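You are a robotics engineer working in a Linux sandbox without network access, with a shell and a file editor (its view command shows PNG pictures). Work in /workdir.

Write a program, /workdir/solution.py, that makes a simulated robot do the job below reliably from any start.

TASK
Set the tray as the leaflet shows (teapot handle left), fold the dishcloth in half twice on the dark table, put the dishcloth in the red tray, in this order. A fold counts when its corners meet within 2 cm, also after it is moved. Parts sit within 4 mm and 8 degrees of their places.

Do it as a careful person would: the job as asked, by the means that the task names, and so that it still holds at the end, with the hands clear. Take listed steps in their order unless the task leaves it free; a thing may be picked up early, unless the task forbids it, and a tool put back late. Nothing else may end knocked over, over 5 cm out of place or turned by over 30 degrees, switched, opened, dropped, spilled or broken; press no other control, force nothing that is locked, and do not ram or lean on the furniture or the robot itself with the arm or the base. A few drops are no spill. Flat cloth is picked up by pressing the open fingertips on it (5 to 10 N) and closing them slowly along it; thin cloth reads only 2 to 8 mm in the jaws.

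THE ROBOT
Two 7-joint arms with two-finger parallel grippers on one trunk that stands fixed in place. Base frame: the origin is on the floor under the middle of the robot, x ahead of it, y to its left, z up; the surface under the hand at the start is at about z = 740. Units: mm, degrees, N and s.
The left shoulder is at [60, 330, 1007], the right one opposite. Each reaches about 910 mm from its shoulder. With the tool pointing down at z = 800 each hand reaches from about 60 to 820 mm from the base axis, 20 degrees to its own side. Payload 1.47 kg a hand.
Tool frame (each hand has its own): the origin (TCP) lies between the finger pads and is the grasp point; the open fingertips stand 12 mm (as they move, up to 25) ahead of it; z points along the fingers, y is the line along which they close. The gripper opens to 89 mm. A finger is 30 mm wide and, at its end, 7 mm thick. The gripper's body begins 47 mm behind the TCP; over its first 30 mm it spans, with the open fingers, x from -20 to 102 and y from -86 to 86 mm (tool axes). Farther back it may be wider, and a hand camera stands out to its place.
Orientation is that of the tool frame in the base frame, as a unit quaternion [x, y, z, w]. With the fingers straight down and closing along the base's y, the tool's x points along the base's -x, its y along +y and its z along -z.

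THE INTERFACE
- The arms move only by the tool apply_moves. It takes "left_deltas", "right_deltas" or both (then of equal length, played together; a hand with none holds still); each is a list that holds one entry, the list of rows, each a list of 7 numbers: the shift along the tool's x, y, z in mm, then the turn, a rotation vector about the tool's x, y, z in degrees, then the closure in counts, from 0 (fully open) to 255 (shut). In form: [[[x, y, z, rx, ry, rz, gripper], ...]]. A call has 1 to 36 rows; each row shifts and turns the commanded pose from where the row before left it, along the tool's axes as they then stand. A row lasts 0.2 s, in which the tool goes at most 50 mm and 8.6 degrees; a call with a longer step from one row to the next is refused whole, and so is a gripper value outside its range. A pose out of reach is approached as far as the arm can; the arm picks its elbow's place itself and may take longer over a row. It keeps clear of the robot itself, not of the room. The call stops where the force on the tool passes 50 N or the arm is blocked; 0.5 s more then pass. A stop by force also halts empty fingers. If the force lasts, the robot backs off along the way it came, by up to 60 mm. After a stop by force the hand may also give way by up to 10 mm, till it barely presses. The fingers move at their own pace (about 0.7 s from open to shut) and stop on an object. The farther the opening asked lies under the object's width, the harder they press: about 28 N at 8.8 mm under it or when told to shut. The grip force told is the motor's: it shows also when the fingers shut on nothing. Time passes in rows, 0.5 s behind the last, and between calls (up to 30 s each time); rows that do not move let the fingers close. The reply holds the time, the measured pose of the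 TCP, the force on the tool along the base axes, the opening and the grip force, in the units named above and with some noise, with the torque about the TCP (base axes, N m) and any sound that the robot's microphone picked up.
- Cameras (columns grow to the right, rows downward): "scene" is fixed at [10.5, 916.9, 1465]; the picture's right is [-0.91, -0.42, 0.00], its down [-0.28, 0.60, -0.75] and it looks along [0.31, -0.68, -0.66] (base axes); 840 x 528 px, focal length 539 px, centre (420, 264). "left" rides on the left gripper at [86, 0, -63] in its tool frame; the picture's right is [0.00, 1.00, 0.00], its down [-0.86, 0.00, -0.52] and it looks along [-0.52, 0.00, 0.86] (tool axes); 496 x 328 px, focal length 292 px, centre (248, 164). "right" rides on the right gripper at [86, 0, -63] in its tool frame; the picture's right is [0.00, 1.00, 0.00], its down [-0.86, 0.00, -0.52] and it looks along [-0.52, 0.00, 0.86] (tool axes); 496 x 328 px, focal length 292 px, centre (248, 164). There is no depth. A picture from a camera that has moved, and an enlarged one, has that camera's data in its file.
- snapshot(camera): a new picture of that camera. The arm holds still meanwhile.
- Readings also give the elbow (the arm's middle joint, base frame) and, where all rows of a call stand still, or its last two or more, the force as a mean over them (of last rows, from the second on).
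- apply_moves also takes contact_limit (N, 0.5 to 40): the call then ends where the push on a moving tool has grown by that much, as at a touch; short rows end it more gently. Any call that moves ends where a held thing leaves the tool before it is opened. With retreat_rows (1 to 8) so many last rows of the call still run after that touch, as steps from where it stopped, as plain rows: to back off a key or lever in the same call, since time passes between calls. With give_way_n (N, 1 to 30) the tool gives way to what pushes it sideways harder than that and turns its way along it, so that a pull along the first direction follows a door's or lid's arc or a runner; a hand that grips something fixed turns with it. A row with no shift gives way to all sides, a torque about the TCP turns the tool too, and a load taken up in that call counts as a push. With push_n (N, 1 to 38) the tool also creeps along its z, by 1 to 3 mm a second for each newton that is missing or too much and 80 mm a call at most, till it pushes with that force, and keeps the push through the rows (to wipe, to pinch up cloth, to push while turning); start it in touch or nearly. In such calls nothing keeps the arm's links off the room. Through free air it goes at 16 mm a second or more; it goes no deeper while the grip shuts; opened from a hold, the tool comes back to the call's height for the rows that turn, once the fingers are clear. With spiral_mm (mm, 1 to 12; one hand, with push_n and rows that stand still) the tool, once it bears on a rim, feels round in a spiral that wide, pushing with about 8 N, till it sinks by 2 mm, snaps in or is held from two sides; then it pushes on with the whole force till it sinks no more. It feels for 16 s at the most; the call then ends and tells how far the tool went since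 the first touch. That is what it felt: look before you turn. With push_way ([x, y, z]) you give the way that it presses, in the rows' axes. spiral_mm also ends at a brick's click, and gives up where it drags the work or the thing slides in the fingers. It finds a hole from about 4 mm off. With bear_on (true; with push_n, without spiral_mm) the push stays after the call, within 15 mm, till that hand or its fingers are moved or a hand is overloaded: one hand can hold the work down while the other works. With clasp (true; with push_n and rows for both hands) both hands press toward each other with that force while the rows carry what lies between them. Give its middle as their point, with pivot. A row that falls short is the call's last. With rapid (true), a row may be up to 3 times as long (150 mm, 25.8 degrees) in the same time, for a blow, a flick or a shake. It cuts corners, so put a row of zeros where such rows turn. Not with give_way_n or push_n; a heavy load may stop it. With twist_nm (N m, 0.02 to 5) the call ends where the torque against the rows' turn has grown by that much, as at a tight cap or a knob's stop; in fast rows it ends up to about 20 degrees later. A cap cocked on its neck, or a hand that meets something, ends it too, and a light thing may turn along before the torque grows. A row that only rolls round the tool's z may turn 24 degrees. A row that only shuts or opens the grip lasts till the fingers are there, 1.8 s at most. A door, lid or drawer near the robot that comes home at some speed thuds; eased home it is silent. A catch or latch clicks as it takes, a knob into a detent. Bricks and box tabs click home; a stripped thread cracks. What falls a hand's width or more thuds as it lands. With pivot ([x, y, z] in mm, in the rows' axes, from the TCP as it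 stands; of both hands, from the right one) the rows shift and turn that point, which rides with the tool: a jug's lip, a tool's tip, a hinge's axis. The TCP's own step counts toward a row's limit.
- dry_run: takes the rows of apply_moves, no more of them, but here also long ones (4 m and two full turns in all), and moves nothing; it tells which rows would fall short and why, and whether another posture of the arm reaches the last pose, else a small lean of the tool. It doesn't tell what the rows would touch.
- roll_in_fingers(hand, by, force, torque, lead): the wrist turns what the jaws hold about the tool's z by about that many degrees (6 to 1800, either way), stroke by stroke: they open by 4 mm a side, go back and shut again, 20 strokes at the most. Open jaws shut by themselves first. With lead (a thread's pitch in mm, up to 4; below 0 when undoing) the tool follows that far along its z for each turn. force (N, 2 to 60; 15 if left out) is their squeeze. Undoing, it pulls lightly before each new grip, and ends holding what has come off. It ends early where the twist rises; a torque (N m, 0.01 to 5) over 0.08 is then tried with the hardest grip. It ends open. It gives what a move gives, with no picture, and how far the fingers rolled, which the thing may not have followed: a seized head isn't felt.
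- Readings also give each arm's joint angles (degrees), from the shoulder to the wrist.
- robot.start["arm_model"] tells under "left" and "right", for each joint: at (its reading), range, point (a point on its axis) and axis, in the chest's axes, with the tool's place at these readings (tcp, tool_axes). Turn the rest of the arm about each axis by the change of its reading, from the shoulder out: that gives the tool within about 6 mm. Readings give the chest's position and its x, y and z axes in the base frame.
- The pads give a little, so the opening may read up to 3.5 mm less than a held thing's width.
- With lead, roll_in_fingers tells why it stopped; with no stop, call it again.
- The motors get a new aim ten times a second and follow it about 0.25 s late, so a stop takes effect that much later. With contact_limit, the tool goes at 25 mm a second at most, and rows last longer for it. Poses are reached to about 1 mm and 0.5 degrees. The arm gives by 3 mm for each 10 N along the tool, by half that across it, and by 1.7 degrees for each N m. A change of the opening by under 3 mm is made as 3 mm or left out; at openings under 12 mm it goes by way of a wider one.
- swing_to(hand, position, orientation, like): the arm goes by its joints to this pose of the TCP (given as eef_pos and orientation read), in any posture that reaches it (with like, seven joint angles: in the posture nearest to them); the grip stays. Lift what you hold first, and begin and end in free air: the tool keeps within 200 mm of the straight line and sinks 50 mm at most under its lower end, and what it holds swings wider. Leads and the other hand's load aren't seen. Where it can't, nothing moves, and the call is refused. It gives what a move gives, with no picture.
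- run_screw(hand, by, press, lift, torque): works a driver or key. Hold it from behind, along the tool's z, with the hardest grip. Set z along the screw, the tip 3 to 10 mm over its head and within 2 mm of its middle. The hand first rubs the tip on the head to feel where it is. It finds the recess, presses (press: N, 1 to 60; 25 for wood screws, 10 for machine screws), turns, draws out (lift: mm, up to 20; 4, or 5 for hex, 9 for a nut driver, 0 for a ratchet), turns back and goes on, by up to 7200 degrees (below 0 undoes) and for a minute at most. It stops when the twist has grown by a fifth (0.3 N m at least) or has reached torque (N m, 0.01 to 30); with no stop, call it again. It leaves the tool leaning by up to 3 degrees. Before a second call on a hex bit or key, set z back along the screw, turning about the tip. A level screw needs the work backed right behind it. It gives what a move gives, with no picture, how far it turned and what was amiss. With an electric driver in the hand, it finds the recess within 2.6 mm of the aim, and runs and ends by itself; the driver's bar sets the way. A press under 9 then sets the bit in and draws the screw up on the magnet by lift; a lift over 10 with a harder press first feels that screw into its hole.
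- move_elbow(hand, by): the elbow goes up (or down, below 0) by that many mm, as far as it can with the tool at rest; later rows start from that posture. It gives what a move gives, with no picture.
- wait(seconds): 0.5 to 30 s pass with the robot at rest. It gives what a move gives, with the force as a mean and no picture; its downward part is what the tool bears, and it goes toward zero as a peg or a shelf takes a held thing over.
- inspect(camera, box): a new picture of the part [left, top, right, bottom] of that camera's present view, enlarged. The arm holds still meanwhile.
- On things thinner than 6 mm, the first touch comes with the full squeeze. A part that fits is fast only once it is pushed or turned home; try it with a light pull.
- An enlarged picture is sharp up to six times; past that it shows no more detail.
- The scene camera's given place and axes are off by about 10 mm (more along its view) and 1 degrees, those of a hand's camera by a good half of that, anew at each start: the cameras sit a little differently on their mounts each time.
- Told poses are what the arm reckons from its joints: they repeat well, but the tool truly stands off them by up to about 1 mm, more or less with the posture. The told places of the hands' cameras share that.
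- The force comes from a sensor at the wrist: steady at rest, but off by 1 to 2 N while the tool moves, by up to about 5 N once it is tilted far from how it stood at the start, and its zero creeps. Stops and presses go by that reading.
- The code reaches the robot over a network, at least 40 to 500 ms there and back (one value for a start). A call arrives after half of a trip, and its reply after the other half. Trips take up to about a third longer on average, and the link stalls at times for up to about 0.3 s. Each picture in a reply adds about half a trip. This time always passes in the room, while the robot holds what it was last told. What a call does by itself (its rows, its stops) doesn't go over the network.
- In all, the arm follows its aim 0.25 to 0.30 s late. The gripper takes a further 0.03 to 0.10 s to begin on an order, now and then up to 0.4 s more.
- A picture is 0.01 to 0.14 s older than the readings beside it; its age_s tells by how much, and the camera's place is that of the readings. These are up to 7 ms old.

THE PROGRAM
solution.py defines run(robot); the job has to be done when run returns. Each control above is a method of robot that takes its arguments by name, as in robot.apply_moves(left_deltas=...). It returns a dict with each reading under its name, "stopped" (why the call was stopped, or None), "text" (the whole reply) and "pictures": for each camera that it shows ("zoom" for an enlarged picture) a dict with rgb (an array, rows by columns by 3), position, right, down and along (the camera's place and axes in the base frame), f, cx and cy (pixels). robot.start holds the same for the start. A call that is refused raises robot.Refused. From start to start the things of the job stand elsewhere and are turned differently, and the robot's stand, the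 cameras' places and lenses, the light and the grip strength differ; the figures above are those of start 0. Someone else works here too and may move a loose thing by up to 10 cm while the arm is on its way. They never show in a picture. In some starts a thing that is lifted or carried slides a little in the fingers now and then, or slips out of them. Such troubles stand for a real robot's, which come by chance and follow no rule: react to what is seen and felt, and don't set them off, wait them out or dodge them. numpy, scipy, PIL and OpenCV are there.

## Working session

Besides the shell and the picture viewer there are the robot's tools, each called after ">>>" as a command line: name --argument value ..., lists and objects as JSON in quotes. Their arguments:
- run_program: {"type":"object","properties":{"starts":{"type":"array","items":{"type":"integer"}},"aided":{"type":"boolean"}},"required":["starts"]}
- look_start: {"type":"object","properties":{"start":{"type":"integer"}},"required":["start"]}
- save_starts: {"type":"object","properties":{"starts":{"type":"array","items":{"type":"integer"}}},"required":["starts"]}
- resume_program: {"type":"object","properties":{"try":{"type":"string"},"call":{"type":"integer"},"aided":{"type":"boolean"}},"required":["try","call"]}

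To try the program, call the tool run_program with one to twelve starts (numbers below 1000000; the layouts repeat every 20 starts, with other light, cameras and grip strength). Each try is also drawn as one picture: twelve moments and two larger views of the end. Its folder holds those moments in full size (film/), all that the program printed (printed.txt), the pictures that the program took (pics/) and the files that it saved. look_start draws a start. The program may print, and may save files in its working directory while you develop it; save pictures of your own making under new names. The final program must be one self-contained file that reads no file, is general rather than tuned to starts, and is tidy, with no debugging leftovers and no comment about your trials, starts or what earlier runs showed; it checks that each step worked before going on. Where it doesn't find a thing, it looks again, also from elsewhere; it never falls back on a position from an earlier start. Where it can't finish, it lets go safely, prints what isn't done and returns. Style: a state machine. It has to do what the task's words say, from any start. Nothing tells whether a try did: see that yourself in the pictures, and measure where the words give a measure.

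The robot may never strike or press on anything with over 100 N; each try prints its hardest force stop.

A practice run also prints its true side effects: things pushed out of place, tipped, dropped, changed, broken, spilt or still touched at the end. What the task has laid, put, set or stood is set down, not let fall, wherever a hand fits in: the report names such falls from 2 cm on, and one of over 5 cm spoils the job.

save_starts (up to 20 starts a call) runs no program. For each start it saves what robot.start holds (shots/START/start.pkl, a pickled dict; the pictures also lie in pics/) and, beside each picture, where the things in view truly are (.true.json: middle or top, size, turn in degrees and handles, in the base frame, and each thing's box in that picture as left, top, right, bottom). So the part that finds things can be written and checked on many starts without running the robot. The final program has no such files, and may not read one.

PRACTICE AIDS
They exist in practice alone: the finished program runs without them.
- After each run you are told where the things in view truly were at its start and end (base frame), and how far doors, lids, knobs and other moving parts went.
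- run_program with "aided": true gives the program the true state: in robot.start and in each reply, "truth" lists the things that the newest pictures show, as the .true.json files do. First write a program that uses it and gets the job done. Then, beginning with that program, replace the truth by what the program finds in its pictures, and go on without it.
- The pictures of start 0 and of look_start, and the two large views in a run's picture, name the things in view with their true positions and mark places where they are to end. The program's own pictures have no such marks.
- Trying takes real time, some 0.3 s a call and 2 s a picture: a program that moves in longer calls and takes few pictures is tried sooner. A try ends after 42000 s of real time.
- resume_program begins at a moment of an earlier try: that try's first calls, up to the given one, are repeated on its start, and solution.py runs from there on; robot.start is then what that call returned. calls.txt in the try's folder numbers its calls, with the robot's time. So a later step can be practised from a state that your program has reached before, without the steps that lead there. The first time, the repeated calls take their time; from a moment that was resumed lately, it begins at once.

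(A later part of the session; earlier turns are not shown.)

```bash
cd /workdir && wc -l src/*.py && cat src/a_core.py src/b_things.py
```

```text
  358 src/a_core.py
  180 src/b_things.py
  218 src/c_sight.py
  251 src/d_cloth.py
  363 src/e_tea.py
  285 src/f_fold.py
   30 src/g_run.py
 1685 total
"""Sets the tea tray, folds the dishcloth twice and lays it in the red tray.

Lengths are in mm and angles in degrees, in the robot's base frame.
"""
from collections import Counter
from contextlib import suppress
from dataclasses import dataclass, replace
from typing import NamedTuple

import cv2
import numpy as np
from scipy.ndimage import gaussian_filter1d, maximum_filter1d
from scipy.optimize import least_squares
from scipy.sparse.csgraph import connected_components
from scipy.spatial.distance import cdist
from scipy.spatial.transform import Rotation

TABLE = 740.0
X, Y, Z = np.eye(3)


class Trouble(Exception):
    """A step did not go as it should. The remedy, if there is one at hand, is the state to go on with."""

    def __init__(self, what, remedy=None):
        super().__init__(what)
        self.remedy = remedy


# ---------------------------------------------------------------- geometry

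def way(angle):
    """The level unit vector at this angle from the base's x axis."""
    a = np.radians(angle)
    return np.stack([np.cos(a), np.sin(a), 0 * a], -1)


def heading(v):
    return float(np.degrees(np.arctan2(v[1], v[0])))


def wrap(angle):
    return (angle + 180) % 360 - 180


def at(p, z):
    return np.array([p[0], p[1], z], float)


def apart(p, q):
    """The level distance between two points."""
    return float(np.hypot(p[0] - q[0], p[1] - q[1]))


def turned(points, angle):
    return Rotation.from_euler('z', angle, degrees=True).apply(points)


@dataclass(frozen=True)
class Pose:
    """A pose of the tool. With all angles zero it points down, its camera toward the robot."""
    p: np.ndarray
    yaw: float
    pitch: float = 0.0
    roll: float = 0.0

    DOWN = np.diag([-1.0, 1.0, -1.0])

    @classmethod
    def read(cls, position, quaternion):
        turn = Rotation.from_matrix(Rotation.from_quat(quaternion).as_matrix() @ cls.DOWN)
        return cls(np.array(position, float), *turn.as_euler('ZYX', degrees=True))

    @property
    def axes(self):
        return Rotation.from_euler('ZYX', [self.yaw, self.pitch, self.roll], degrees=True).as_matrix() @ self.DOWN

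    def shifted(self, by):
        return replace(self, p=self.p + by)

    def raised_to(self, z):
        return replace(self, p=at(self.p, z))

    def rolled(self, by):
        return replace(self, roll=self.roll + by)

    def to_base(self, points):
        return np.asarray(points) @ self.axes.T + self.p


# ---------------------------------------------------------------- the hand

CAMERA_PLACE = np.array([86.0, 0.0, -63.0])
CAMERA_AIM = np.array([-0.385, 0.0, 0.923])     # toward the middle of what the fingers leave in sight
OPEN = 89.0


def fingertip(width):
    """How far the fingertips stand ahead of the TCP at this opening."""
    return float(np.interp(width, [0, 8, 19, 37, 54, 72, 89], [24.8, 25.5, 25.7, 24.8, 22.7, 18.7, 12.7]))


def tips_at(point, width, yaw, pitch=0.0, roll=0.0):
    """The pose that brings the middle of the fingertips to this point."""
    pose = Pose(np.asarray(point, float), yaw, pitch, roll)
    return pose.shifted(-pose.axes[:, 2] * fingertip(width))


def camera_at(target, distance, yaw, pitch, roll=0.0):
    """The pose from which the hand camera looks at the target."""
    pose = Pose(np.asarray(target, float), yaw, pitch, roll)
    return pose.shifted(-pose.axes @ (CAMERA_PLACE + CAMERA_AIM * distance))


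def finger_points(width):
    """Points on the outside of the finger on the tool's +y side."""
    return np.array([(x, width / 2 + y, fingertip(width) - back)
                     for back, thick in ((0, 8), (18, 17), (38, 30), (55, 40))
                     for x in (-15, 0, 15) for y in (0, thick)], float)


def hand_points(width):
    """Points on the outside of fingers, gripper body, camera and wrist, in the tool frame."""
    finger = finger_points(width)
    body = [(x, y, z) for z in (-47, -90) for x in np.linspace(-30, 102, 5) for y in np.linspace(-86, 86, 7)
            if abs(y) < 60 or x < 40]
    wrist = [65 * way(a) + z * Z for a in range(0, 360, 45) for z in (-130, -190, -250)]
    return np.vstack([finger, finger * [1, -1, 1], body, wrist])


class Step(NamedTuple):
    """One leg of a move: the pose and the opening to reach (None keeps them), in so many rows at least."""
    pose: Pose = None
    width: float = None
    rows: int = 1


class Arm:
    """One arm: its readings, its reach and the correction of its camera's mount."""

    def __init__(self, rig, name, shoulder, rest, rest_joints):
        self.rig, self.name = rig, name
        self.shoulder, self.rest, self.rest_joints = np.array(shoulder, float), rest, rest_joints
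        self.asked = OPEN
        self.mount, self.calibrated = np.zeros(6), False

    def reading(self, key):
        return self.rig.reply[f'{self.name}_{key}']

    @property
    def pose(self):
        return Pose.read(self.reading('eef_pos'), self.reading('orientation'))

    @property
    def width(self):
        return self.reading('gripper_width')

    def polar(self, pose):
        """Bearing and distance of the wrist from the shoulder, and the hand's turn against the bearing."""
        wrist = pose.p - 247 * pose.axes[:, 2] - self.shoulder
        return heading(wrist), float(np.hypot(*wrist[:2])), (pose.yaw - heading(wrist)) % 360

    def reaches(self, pose):
        _, radius, turn = self.polar(pose)
        rise = pose.p[2] - 247 * pose.axes[2, 2] - self.shoulder[2]
        return radius > 170 and 232 < np.hypot(radius, rise) < 685 and 30 <= turn <= 330

    def between(self, start, end, share):
        """The pose part way along a straight move; the wrist never turns through its stop."""
        (a, _, turn_a), (b, _, turn_b) = self.polar(start), self.polar(end)
        return Pose(start.p + (end.p - start.p) * share, start.yaw + (b + turn_b - a - turn_a) * share,
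                    start.pitch + (end.pitch - start.pitch) * share, start.roll + (end.roll - start.roll) * share)

    def route(self, start, end, legs=6):
        """Poses from start to end that keep the wrist away from the shoulder's axis."""
        poses = [self.between(start, end, k / legs) for k in range(1, legs)]
        least = min(245, self.polar(start)[1], self.polar(end)[1])
        return [q.shifted(way(self.polar(q)[0]) * max(0, least - self.polar(q)[1])) for q in poses] + [end]

    def move(self, *steps, **options):
        return self.rig.move({self: steps}, **options)

    def must(self, *steps, **options):
        self.rig.must({self: steps}, **options)

    def settle(self, pose):
        """Takes out what is left of the error at the end of a move."""
        for _ in range(2):
            if np.linalg.norm(self.pose.p - pose.p) > 0.5:
                self.move(pose, hold=1)

    def vantage(self, target, distance, yaw):
        """The pose in reach from which the camera looks most squarely down on the target."""
        leans = sorted(((p, r) for p in range(-24, 25, 8) for r in range(-32, 33, 8)), key=lambda v: np.hypot(*v))
        for turn in (0, 30, -30, 60, -60):
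            for pitch, roll in leans:
                pose = camera_at(target, distance, yaw + turn, 23 + pitch, roll)
                if self.reaches(pose):
                    return pose
        return None

    def go_to_rest(self):
        """Swings the empty hand, from free air, into the rest posture."""
        robot = self.rig.robot
        try:
            self.rig.reply = robot.swing_to(hand=self.name, position=self.rest.p.tolist(), like=self.rest_joints,
                                            orientation=Rotation.from_matrix(self.rest.axes).as_quat().tolist())
        except robot.Refused:
            self.move(*self.route(self.pose, self.rest))

    def look(self):
        reply = self.rig.robot.snapshot(camera=self.name)
        return View(reply['pictures'][self.name], self)


class Rig:
    """Both arms, and the moves that they make."""

    def __init__(self, robot):
        self.robot, self.reply = robot, robot.start
        self.left = Arm(self, 'left', (60, 330, 1007), Pose(np.array([420.0, 420, 1020]), 180),
                        [-14, -21, 0, 129, 0, 72, -14])
        self.right = Arm(self, 'right', (60, -330, 1007), Pose(np.array([400.0, -520, 1020]), 150),
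                         [-29, -17, 0, 126, 0, 71, 1])

    def rest(self):
        for arm in (self.right, self.left):
            arm.go_to_rest()

    def move(self, paths, pace=45.0, hold=0, **options):
        """Runs the arms' steps side by side, pace mm a row. Returns why the move stopped, if it did."""
        paths = {arm: [s if isinstance(s, Step) else Step(s) for s in steps] for arm, steps in paths.items()}
        poses = {arm: arm.pose for arm in paths}
        rows = {arm: [] for arm in paths}
        for steps in zip(*paths.values()):
            count = max(self._rows_needed(arm, poses[arm], step, pace) for arm, step in zip(paths, steps))
            for arm, step in zip(paths, steps):
                rows[arm] += self._rows(arm, poses[arm], step, count)
                poses[arm] = step.pose or poses[arm]
                arm.asked = arm.asked if step.width is None else step.width
        for arm in paths:
            rows[arm] += self._rows(arm, poses[arm], Step(), hold)
        for first in range(0, len(rows[arm]), 36):
            self.reply = self.robot.apply_moves(
                **{f'{arm.name}_deltas': [rows[arm][first:first + 36]] for arm in paths}, **options)
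            if self.reply['stopped']:
                return self.reply['stopped']
        if 'push_n' not in options and any(np.linalg.norm(arm.pose.p - poses[arm].p) > 12 for arm in paths):
            return 'the move fell short'
        return None

    def must(self, paths, **options):
        """A move that has to run to its end."""
        stop = self.move(paths, **options)
        if stop:
            raise Trouble(f'a move did not get through ({stop})')

    @staticmethod
    def _rows_needed(arm, start, step, pace):
        end = arm.between(start, step.pose or start, 1)
        turn = np.hypot(end.yaw - start.yaw, abs(end.pitch - start.pitch) + abs(end.roll - start.roll))
        return int(max(step.rows, np.ceil(np.linalg.norm(end.p - start.p) / pace), np.ceil(turn / 8)))

    @staticmethod
    def _rows(arm, start, step, count):
        rows, last = [], start
        for k in range(1, count + 1):
            pose = arm.between(start, step.pose or start, k / count)
            width = arm.asked if step.width is None else arm.asked + (step.width - arm.asked) * k / count
            turn = Rotation.from_matrix(last.axes.T @ pose.axes).as_rotvec(degrees=True)
            closure = float(np.clip((OPEN - width) * 255 / OPEN, 0, 255))
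            rows.append([*((pose.p - last.p) @ last.axes).tolist(), *turn.tolist(), closure])
            last = pose
        return rows


# ---------------------------------------------------------------- pictures

class View:
    """A picture of a hand camera, with the means to measure in it."""

    def __init__(self, picture, arm):
        self.arm, self.pose, self.width = arm, arm.pose, arm.width
        self.rgb = np.asarray(picture['rgb'], np.float32)
        self.told_place = np.array(picture['position'], float)
        self.told_axes = np.array([picture['right'], picture['down'], picture['along']], float)
        self.f, self.centre = picture['f'], np.array([picture['cx'] - 0.5, picture['cy'] - 0.5])
        self.clear = np.ones(self.rgb.shape[:2], np.uint8)
        for side in (1, -1):
            finger = self.project(self.pose.to_base(finger_points(self.width) * [1, side, 1]))
            cv2.fillConvexPoly(self.clear, cv2.convexHull(finger.astype(np.int32)), 0)
        self.clear = cv2.erode(self.clear, np.ones((9, 9), np.uint8))

    def camera(self, mount=None):
        mount = self.arm.mount if mount is None else mount
        return (self.told_place + mount[:3] @ self.told_axes,
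                Rotation.from_rotvec(mount[3:], degrees=True).as_matrix().T @ self.told_axes)

    def project(self, points):
        place, axes = self.camera()
        q = (np.asarray(points) - place) @ axes.T
        return q[..., :2] / np.maximum(q[..., 2:], 1) * self.f + self.centre

    def onto(self, pixels, z, mount=None):
        """Where the rays of these pixels meet the level z."""
        place, axes = self.camera(mount)
        rays = (np.asarray(pixels) - self.centre) / self.f @ axes[:2] + axes[2]
        return place + rays * ((z - place[2]) / rays[..., 2])[..., None]

    def colours(self, points):
        """The colours seen at a grid of points, and which of the points are in sight."""
        pixels = self.project(points).astype(np.float32)
        return (cv2.remap(self.rgb, pixels, None, cv2.INTER_LINEAR, borderMode=cv2.BORDER_REPLICATE),
                cv2.remap(self.clear, pixels, None, cv2.INTER_NEAREST) > 0)


class Plan:
    """A view redrawn from above, true to scale at the level of its centre. Rows run along x, columns along y."""

    def __init__(self, view, centre, half, scale=1.0):
        self.origin, self.scale = np.asarray(centre, float) - [half, half, 0], scale
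        count = int(2 * half / scale) + 1
        self.rgb, self.seen = view.colours(self.place(np.indices((count, count)).transpose(1, 2, 0)))

    def place(self, cells):
        return self.origin + np.asarray(cells) @ np.eye(2, 3) * self.scale

    def cell(self, points):
        return np.rint((np.asarray(points) - self.origin)[..., :2] / self.scale).astype(int)

    def blur(self, image, size):
        return cv2.GaussianBlur(np.asarray(image, np.float32), (0, 0), size / self.scale)

    def disc(self, radius):
        size = 2 * int(radius / self.scale) + 1
        return cv2.getStructuringElement(cv2.MORPH_ELLIPSE, (size, size))

    def peaks(self, image, least, spacing):
        """The cells where the image has a peak higher than least."""
        return np.argwhere((image >= cv2.dilate(image, self.disc(spacing))) & (image > least))


def calibrate(arm, sightings):
    """Fits the camera's mount so that all views agree.

    A sighting is a view with the ids, pixels and height of some marks.
    """
    ids = np.concatenate([s[1] for s in sightings])
    count = np.maximum(np.bincount(ids), 1)

    def misfit(mount):
        spots = np.vstack([view.onto(pixels, z, mount) for view, _, pixels, z in sightings])
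        return np.concatenate([spots[:, k] - (np.bincount(ids, spots[:, k]) / count)[ids] for k in (0, 1)]
                              + [mount[:3] * 0.03, mount[3:] * 0.35])

    fit = least_squares(misfit, arm.mount, loss='soft_l1', f_scale=0.4)
    if np.median(abs(fit.fun)) < 0.4 and abs(fit.x[:3]).max() < 40 and abs(fit.x[3:]).max() < 4:
        arm.mount, arm.calibrated = fit.x, True


# ---------------------------------------------------------------- the tea things

RED, GREEN, BLUE = np.eye(3)


class Rim(NamedTuple):
    """A level circle that the cameras measure."""
    height: float       # above the foot
    edges: tuple        # radius of each edge, and +1 or -1 as it gets lighter or darker outward
    tone: np.ndarray    # the colour in which the edges show
    face: float         # a radius at which the thing's own colour shows


@dataclass(frozen=True, eq=False)
class Kind:
    """The shape of a round part. Heights count from its foot."""
    name: str
    colour: str
    width: float        # across the place where it is gripped
    grip: float         # height of the fingertips in that grip
    rim: Rim
    hull: tuple         # upright cylinders (x, y, radius, top) that enclose it

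    @property
    def top(self):
        return max(c[3] for c in self.hull)


TEAPOT = Kind('teapot', 'red', 68.6, 56.5, Rim(64, ((27.4, 1),), RED, 31), (
    (0, 0, 46, 44), (0, 0, 40, 52), (0, 0, 34.3, 64),
    (55, 0, 10, 51), (70, 0, 11, 57), (85, 0, 13, 64), (0, -50, 9, 50), (0, -63, 8, 61)))
STRAINER = Kind('strainer', 'white', 59, 30, Rim(36, ((23.9, 1), (29.5, -1)), BLUE, 27), ((0, 0, 29.5, 36),))
TEAPOT_LID = Kind('teapot lid', 'red', 18, 17, Rim(9.5, ((29.5, -1),), RED, 22), ((0, 0, 29.5, 12), (0, 0, 9, 32)))
CADDY = Kind('caddy', 'green', 50.5, 48, Rim(70, ((20.0, 1),), BLUE, 10), ((0, 0, 25.5, 70),))
CADDY_LID = Kind('caddy lid', 'green', 52, 5, Rim(20, ((25.5, -1),), GREEN - RED / 2, 15), ((0, 0, 26, 20),))
CUP = Kind('cup', 'white', 48.5, 32, Rim(50, ((21.3, 1), (24.5, -1)), BLUE, 23), ((0, 0, 24.5, 50),))
TEA_SET = {TEAPOT: 1, STRAINER: 1, TEAPOT_LID: 1, CADDY: 1, CADDY_LID: 1, CUP: 4}

HEADROOM = 15.0     # how high over the table and the things on it a part is carried
TRAY_HALF = np.array([87.0, 135.0])
TRAY_FLOOR, RING_TOP = TABLE + 8, TABLE + 12.4
RINGS = np.array([(34, 20, 34.2), (40, -88.2, 28.7),                    # x, y and radius on the tray
                  (-52.3, 96, 23.7), (-52.3, 32, 23.7), (-52.3, -32, 23.7), (-52.3, -96, 23.7)])


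@dataclass(eq=False)
class Part:
    """A part where it stands; turn is the heading of the teapot's handle."""
    kind: Kind
    foot: np.ndarray
    turn: float = 0.0
    placed: bool = False

    def hull(self):
        hull = np.array(self.kind.hull, float)
        centres = turned(hull[:, :3] * [1, 1, 0], self.turn) + self.foot
        return np.c_[centres[:, :2], hull[:, 2], hull[:, 3] + self.foot[2]]

    def underside(self):
        """Points that bound the part from below while it is carried."""
        return np.array([at(c, self.foot[2]) + c[2] * way(a) for c in self.hull() for a in range(0, 360, 30)])


@dataclass
class Tray:
    centre: np.ndarray
    turn: float = 0.0

    def ring(self, index):
        return self.centre + turned(at(RINGS[index], RING_TOP - TABLE), self.turn)

    def hull(self):
        spots = [(x, y, 0) for x in np.linspace(-79, 79, 10) for y in np.linspace(-127, 127, 15)]
        return np.array([(x, y, 10, TABLE + 16) for x, y, _ in turned(spots, self.turn) + self.centre])


def clearance(points, hulls):
    """The least gap between the points and the upright cylinders."""
    beside = np.linalg.norm(points[:, None, :2] - hulls[:, :2], axis=2) - hulls[:, 2]
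    return float(np.maximum(beside, points[:, None, 2] - hulls[:, 3]).min())


def opening_for(kind):
    return min(kind.width + 16, 84)


def hand_gap(pose, width, hulls):
    """The room round a hand at this pose; the fingers may come nearer to things than the rest."""
    points = pose.to_base(hand_points(width))
    fingers = 2 * len(finger_points(width))
    return min(clearance(points[:fingers], hulls), clearance(points[fingers:], hulls) / 2,
               (points[fingers:, 2].min() - TABLE) / 2)


def grasp_pose(part, yaw, pitch):
    return tips_at(part.foot + Z * part.kind.grip, part.kind.width, yaw, pitch)


class Grasp(NamedTuple):
    """The hand's yaws for taking a part and for setting it down, and its pitch."""
    take: float
    put: float
    pitch: float


def plan_grasp(arm, part, goal, hulls):
    """The grasp with the most room round the hand, where the part stands and where it is to stand."""
    def merit(thing, yaw, pitch, width):
        pose = grasp_pose(thing, yaw, pitch)
        if not (arm.reaches(pose) and arm.reaches(pose.shifted(Z * 90))):
            return -1e3
        return min(hand_gap(pose, width, hulls), 14) - abs(arm.polar(pose)[2] - 180) / 100

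    if part.kind is TEAPOT:
        offsets = [side + skew for side in (90, 270) for skew in range(-30, 31, 15)]
        takes, puts = np.add(offsets, part.turn), np.add(offsets, goal.turn)
    else:
        takes = puts = np.arange(0, 360, 10.0)
    best = None
    for pitch in (0, 10, -10, 20, -20, 30):
        take = np.array([merit(part, yaw, pitch, opening_for(part.kind)) for yaw in takes])
        put = np.array([merit(goal, yaw, pitch, part.kind.width + 8) for yaw in puts])
        score = np.minimum.outer(take, put) + np.add.outer(take, put) / 4 - abs(pitch) / 3
        if part.kind is TEAPOT:
            score = np.where(np.eye(len(takes)), score, -1e4)
        i, j = np.unravel_index(score.argmax(), score.shape)
        if best is None or score[i, j] > best[0]:
            best = score[i, j], min(take[i], put[j]), takes[i], puts[j], pitch
        if best[0] > 18 - (abs(pitch) + 10) / 3:
            break
    if best[1] < -3:
        raise Trouble(f'there is no room or reach to move the {part.kind.name}')
    return Grasp(*best[2:])


def travel(arm, goal, hulls, width):
    """Takes the empty hand up, across and down to the goal."""
    start, points = arm.pose, hand_points(max(arm.width, width))
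    for height in np.arange(min(start.p[2], goal.p[2]), TABLE + 340, 15).tolist() + [TABLE + 340]:
        ends = [q.raised_to(max(height, q.p[2])) for q in (start, goal)]
        if all(clearance(q.to_base(points), hulls) > 18 for q in arm.route(*ends, 18)[:-1]):
            break
    arm.must(ends[0], *[Step(q, width) for q in arm.route(*ends)], goal, pace=40, hold=1)


def convey(arm, load, goal, hulls):
    """Carries a part to the goal, round things rather than over them, so that it never hangs higher than it must."""
    start = arm.pose
    points = np.vstack([hand_points(arm.width), (load.underside() - start.p) @ start.axes])
    lowest = start.p[2] - load.foot[2] + TABLE + HEADROOM
    direct = [q.raised_to(lowest) for q in [start] + arm.route(start, goal, int(apart(start.p, goal.p) / 16) + 4)]
    aside = way(heading(goal.p - start.p) + 90)

    def lift(pose):
        spots = pose.to_base(points)
        over = cdist(spots[:, :2], hulls[:, :2]) < hulls[:, 2] + 10
        return ((hulls[:, 3] + HEADROOM - spots[:, 2:]) * over).max()

    def detour(where, by):
        bends = np.interp(np.linspace(0, 1, len(direct)), [0, where - 0.1, where + 0.1, 1], [0, by, by, 0])
        poses = [q.shifted(aside * bend) for q, bend in zip(direct, bends)]
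        if by and not all(arm.reaches(q) and arm.polar(q)[1] > 220 for q in poses[1:-1]):
            return np.inf, poses
        lifts = maximum_filter1d([lift(q) for q in poses], 3)
        legs = np.linalg.norm(np.diff([q.p for q in poses], axis=0), axis=1)
        return legs @ (15 + np.minimum(lifts[1:], 50)) ** 2, [q.shifted(Z * up) for q, up in zip(poses, lifts)]

    ways = [detour(0.5, 0)] + [detour(where, by) for where in (0.3, 0.5, 0.7) for by in (-120, -75, -35, 35, 75, 120)]
    arm.must(*min(ways, key=lambda w: w[0])[1], goal, pace=20, hold=1)


def look_at(arm, target, distance, yaw, hulls):
    """A picture of the target from above, or None where the arm has no such pose."""
    pose = arm.vantage(target, distance, yaw)
    if pose is None or clearance(pose.to_base(hand_points(OPEN)), hulls) < 20:
        return None
    travel(arm, pose, hulls, OPEN)
    return arm.look()
```

```bash
cd /workdir && cat src/d_cloth.py
```

```text
# ---------------------------------------------------------------- seeing the cloth

def blueness(plan):
    rgb = plan.blur(plan.rgb, 0.8) + 8
    return np.log(rgb[..., 2] / rgb[..., 0])


def blue_squares(plan):
    """The dark squares of the check pattern: the largest group of blue spots at the pattern's pitch."""
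    blue = blueness(plan)
    spots = plan.blur(blue, 2.5) - plan.blur(blue, 7)
    inside = cv2.erode(plan.seen.astype(np.uint8), plan.disc(8), borderValue=0) > 0
    cells = plan.peaks(np.where(inside & (plan.blur(blue, 2.5) > 0.2), spots, 0), 0.12, 9)
    if len(cells) < 6:
        return np.zeros((0, 3))
    gaps = np.linalg.norm(cells[:, None] - cells, axis=2) * plan.scale
    linked = (abs(gaps - 30) < 6).astype(int)
    linked *= ((linked @ linked * (abs(gaps - 42) < 7)) >= 2).any(1)
    groups = connected_components(linked * linked.T, directed=False)[1]
    cells = cells[groups == np.bincount(groups).argmax()]
    i, j = cells.T
    steps = [(spots[i + a, j + b] - spots[i - a, j - b])
             / (4 * spots[i, j] - 2 * spots[i + a, j + b] - 2 * spots[i - a, j - b]) for a, b in ((1, 0), (0, 1))]
    return plan.place(cells + np.clip(np.transpose(steps), -0.5, 0.5))


class Sheet:
    """The cloth's outline, with the rectangle round it: x and y are that rectangle's axes."""

    def __init__(self, edge, squares, whole):
        self.edge, self.squares, self.whole = edge, squares, whole
        centre, _, angle = cv2.minAreaRect(edge[:, :2].astype(np.float32))
        self.centre, self.turn = at(centre, edge[0, 2]), (angle + 45) % 90 - 45
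        self.x, self.y = way(self.turn), way(self.turn + 90)
        self.size = np.array([np.ptp(edge @ self.x), np.ptp(edge @ self.y)])

    def ends(self, point, axis):
        """Where the line through the point along the axis leaves the cloth, behind and ahead."""
        along, aside = (self.edge - point) @ axis, (self.edge - point) @ np.cross(Z, axis)
        along = along[abs(aside) < abs(aside).min() + 10]
        middle = (along.min() + along.max()) / 2
        return point + axis * np.median(along[along <= middle]), point + axis * np.median(along[along >= middle])

    def middle(self, point, axis):
        return np.mean(self.ends(point, axis), axis=0)

    def corner(self, sx, sy):
        """The outline's corner on the side of these signs of x and y."""
        return self.edge[(self.edge @ (sx * self.x + sy * self.y)).argmax()]

    def last_square(self, sx, sy):
        """Where the top ply's last row of squares meets its last column, on the side of these signs."""
        axes = np.array([sx * self.x, sy * self.y])
        spots = (self.squares - self.centre) @ axes.T
        last = spots[spots.sum(1).argmax()]
        return self.centre + spots[np.linalg.norm(spots - last, axis=1) < 50].max(0) @ axes

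    def measures(self, size, under, over):
        return bool(np.all((self.size > size - under) & (self.size < size + over)))


def find_sheet(view, near, z=TABLE + 1.5):
    """The cloth as this view shows it, or None."""
    plan = Plan(view, at(near, z), 330)
    squares = blue_squares(plan)
    if len(squares) < 6:
        return None
    checked = np.zeros(plan.seen.shape, np.uint8)
    cv2.fillConvexPoly(checked, cv2.convexHull(plan.cell(squares)[:, ::-1].astype(np.int32)), 1)
    blue, light = blueness(plan), plan.rgb.mean(2)
    white, bright = np.percentile(blue[checked > 0], 15), np.median(light[checked > 0])
    around = cv2.dilate(checked, plan.disc(70)) & plan.seen
    ground = np.median(blue[(around > 0) & (blue < white - 0.15)])
    mask = around & (blue > white - min((white - ground) / 2, 0.35)) & (light > 0.3 * bright)
    mask = cv2.morphologyEx(mask, cv2.MORPH_OPEN, plan.disc(3))
    labels = cv2.connectedComponents(mask, connectivity=4)[1]
    mask = (labels == np.bincount(labels[(checked & mask) > 0]).argmax()).astype(np.uint8)
    contour = max(cv2.findContours(mask, cv2.RETR_EXTERNAL, cv2.CHAIN_APPROX_NONE)[0], key=len)[:, 0, ::-1]
    hidden = cv2.dilate(1 - around, plan.disc(3))[tuple(contour.T)] > 0
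    return Sheet(plan.place(contour), squares, hidden.mean() < 0.02)


def calibrate_on_cloth(arm, views, sheets):
    """Fits the camera's mount to the pattern's squares, seen in several views of the whole cloth."""
    marks = sheets[0].squares - sheets[0].centre
    sightings = []
    for view, sheet in zip(views, sheets):
        gaps = np.linalg.norm((sheet.squares - sheet.centre)[:, None] - marks, axis=2)
        good = gaps.min(1) < 11
        sightings.append((view, gaps.argmin(1)[good], view.project(sheet.squares[good]), sheet.centre[2]))
    calibrate(arm, sightings)


def corner_slide(view, near, x, y):
    """How far the cloth's corner that points along x + y has slid from near; nought where it doesn't show."""
    plan = Plan(view, near, 60, 0.5)
    offsets = plan.place(np.indices(plan.seen.shape).transpose(1, 2, 0)) - near
    along_x, along_y = offsets @ x, offsets @ y
    tone = plan.blur(shade(plan.rgb, 2 * BLUE - 1.5 * RED), 0.6)
    cloth, table = plan.seen & (along_x < -15) & (along_y < -12), plan.seen & (abs(along_x - 25) < 10)
    if min(cloth.sum(), table.sum()) < 200 or np.median(tone[cloth]) < np.median(tone[table]) + 0.3:
        return 0 * X
    mask = plan.seen & (tone > (np.median(tone[cloth]) + np.median(tone[table])) / 2)
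    labels = cv2.connectedComponents(cv2.morphologyEx(mask.astype(np.uint8), cv2.MORPH_OPEN, plan.disc(1)))[1]
    mask = labels == np.bincount(labels[cloth], labels[cloth] > 0).argmax()
    offset = offsets[mask][(along_x + along_y)[mask].argmax()]
    return offset if np.linalg.norm(offset) < 35 else 0 * X


class RedTray(NamedTuple):
    centre: np.ndarray
    turn: float

    HALF, HEIGHT = np.array([120.0, 100.0]), 30.0

    def hull(self):
        rim = turned(rectangle(self.HALF - 4)[0][::3], self.turn) + self.centre
        return np.array([(x, y, 5, TABLE + self.HEIGHT) for x, y, _ in rim])

    def holds(self, points):
        return bool(np.all(abs(turned(points - self.centre, -self.turn)[:, :2]) < self.HALF))


def find_red_tray(view, near):
    """The red tray as this view shows it, or None."""
    slopes = Slopes(Plan(view, at(near, TABLE + RedTray.HEIGHT), 400, 2.5), RED - GREEN)
    score, centre, turn = slopes.best(*rectangle(RedTray.HALF), range(-90, 90, 2))
    return RedTray(at(centre, TABLE), turn) if score > 0.5 else None


# ---------------------------------------------------------------- handling the cloth

class Hold(NamedTuple):
    """Where and how a hand holds the cloth; p is the spot under the fingertips."""
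    p: np.ndarray
    yaw: float
    pitch: float = 0.0

    def moved(self, by):
        return self._replace(p=self.p + by)

    def pose(self, height, width=0.0, shift=0.0, roll=0.0):
        """The pose with the lowest edge of the fingertips this high over the table."""
        point = at(self.p + shift, TABLE + height + 15 * abs(np.sin(np.radians(self.pitch))))
        return tips_at(point, width, self.yaw, self.pitch, roll)


class Hands:
    """One hand or both, each with its hold, moving as one."""

    def __init__(self, rig, holds):
        self.rig, self.holds = rig, holds

    def move(self, steps, **options):
        """Runs steps(arm, hold) on each arm."""
        return self.rig.move({arm: steps(arm, hold) for arm, hold in self.holds.items()}, **options)

    def must(self, steps, **options):
        self.rig.must({arm: steps(arm, hold) for arm, hold in self.holds.items()}, **options)

    def shift(self, by):
        self.holds = {arm: hold.moved(by) for arm, hold in self.holds.items()}

    def press(self, force, rows):
        self.move(lambda arm, hold: [Step(rows=rows)], push_n=force, bear_on=True)

    def rise(self, by, pace=15):
        self.move(lambda arm, hold: [arm.pose.shifted(Z * by)], pace=pace, hold=1)

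    def have_cloth(self, least=1.0):
        return all(least < arm.width < 16 for arm in self.holds)

    def pinch(self, opening):
        """Gathers a single ply into a ridge under each hand, shuts on it and lifts it a little."""
        self.must(lambda arm, hold: [Step(hold.pose(40, opening), opening)], hold=2)
        self.must(lambda arm, hold: [hold.pose(4, opening)], pace=8, hold=1)
        self.press(7, 3)
        widths = np.linspace(opening, 14, int((opening - 14) / 6) + 2)[1:]
        self.move(lambda arm, hold: [Step(arm.pose.shifted(Z * (fingertip(w) - fingertip(opening))), w) for w in widths]
                  + [Step(width=0)], hold=2, push_n=7, bear_on=True)
        self.move(lambda arm, hold: [hold.pose(35)], pace=15, hold=1)


class EdgeGrip(Hands):
    """A grip on all plies of an edge, of which a plain pinch takes only the top one.

    One finger stays on the cloth at the hold. The other starts on the table beyond the edge, which lies toward out,
    and shoves the edge up into an arch between the jaws.
    """

    FORCE, OUTER_SHARE = 10.0, 0.3

    def __init__(self, rig, holds, out, opening, plies):
        super().__init__(rig, holds)
        self.out, self.opening, self.plies = out, opening, plies
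        self.drop = dict.fromkeys(holds, 0.85 * plies)      # how far the outer fingertip stands below the inner

    def roll(self, arm, width):
        side = np.sign(way(self.holds[arm].yaw + 90) @ self.out)
        return float(-side * np.degrees(self.drop[arm] / (max(width, 20) + 7)))

    def over(self, arm, height):
        return self.holds[arm].pose(height, self.opening, self.out * self.opening / 2, self.roll(arm, self.opening))

    def outer_share(self, arm, unloaded):
        """The share of the hand's push that its outer finger bears."""
        force, torque = np.array([arm.reading('force'), arm.reading('ft_torque')]) - unloaded
        torque = torque * 1000 - np.cross(arm.pose.axes[:, 2] * fingertip(arm.width), force)
        return 0.5 + torque @ np.cross(self.out, Z) / max(force[2], 1) / (arm.width + 7)

    def bear_down(self):
        """Presses the open fingers down, and rolls each hand till both its fingers bear."""
        self.must(lambda arm, hold: [Step(self.over(arm, 25), self.opening)], hold=2)
        self.must(lambda arm, hold: [self.over(arm, 2 * self.plies + 4)], pace=8, hold=3)
        unloaded = {arm: [arm.reading('force'), arm.reading('ft_torque')] for arm in self.holds}
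        self.press(self.FORCE, 7)
        for _ in range(4):
            excess = {arm: self.outer_share(arm, unloaded[arm]) - self.OUTER_SHARE for arm in self.holds}
            uneven = [arm for arm in self.holds if abs(excess[arm]) >= 0.13]
            if not uneven:
                break
            before = {arm: self.roll(arm, self.opening) for arm in self.holds}
            for arm in uneven:
                self.drop[arm] -= np.clip(2 * excess[arm], -0.8, 0.8)
            self.move(lambda arm, hold: [arm.pose.rolled(self.roll(arm, self.opening) - before[arm])],
                      hold=5, push_n=self.FORCE, bear_on=True)

    def stroke(self, widths, force):
        """Takes the jaws through these openings while the inner fingers stay where they are."""
        def step(arm, width):
            first, last = max(arm.asked, 4), max(width, 4)
            pose = arm.pose.rolled(self.roll(arm, last) - self.roll(arm, first))
            return Step(pose.shifted(arm.pose.axes[:, 2] * (fingertip(first) - fingertip(last))
                                     + self.out * (last - first) / 2), width)

        self.move(lambda arm, hold: [step(arm, width) for width in widths], hold=2, push_n=force, bear_on=True)

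    def take(self):
        self.bear_down()
        last = 8 + 3 * self.plies
        self.stroke([*np.linspace(self.opening, last, int((self.opening - last) / 5) + 2)[1:], 0], self.FORCE)
        self.move(lambda arm, hold: [hold.pose(16 + 2 * self.plies)], pace=8, hold=2)

    def give_back(self):
        """Sets the edge down and lets the arch spring open."""
        height = 2 * self.plies + 4
        self.move(lambda arm, hold: [hold.pose(height)] + [Step(hold.pose(height, w, self.out * (w - 4) / 2), w)
                                                           for w in np.linspace(20, self.opening, 4)], pace=8, hold=3)
        self.rise(70)
```

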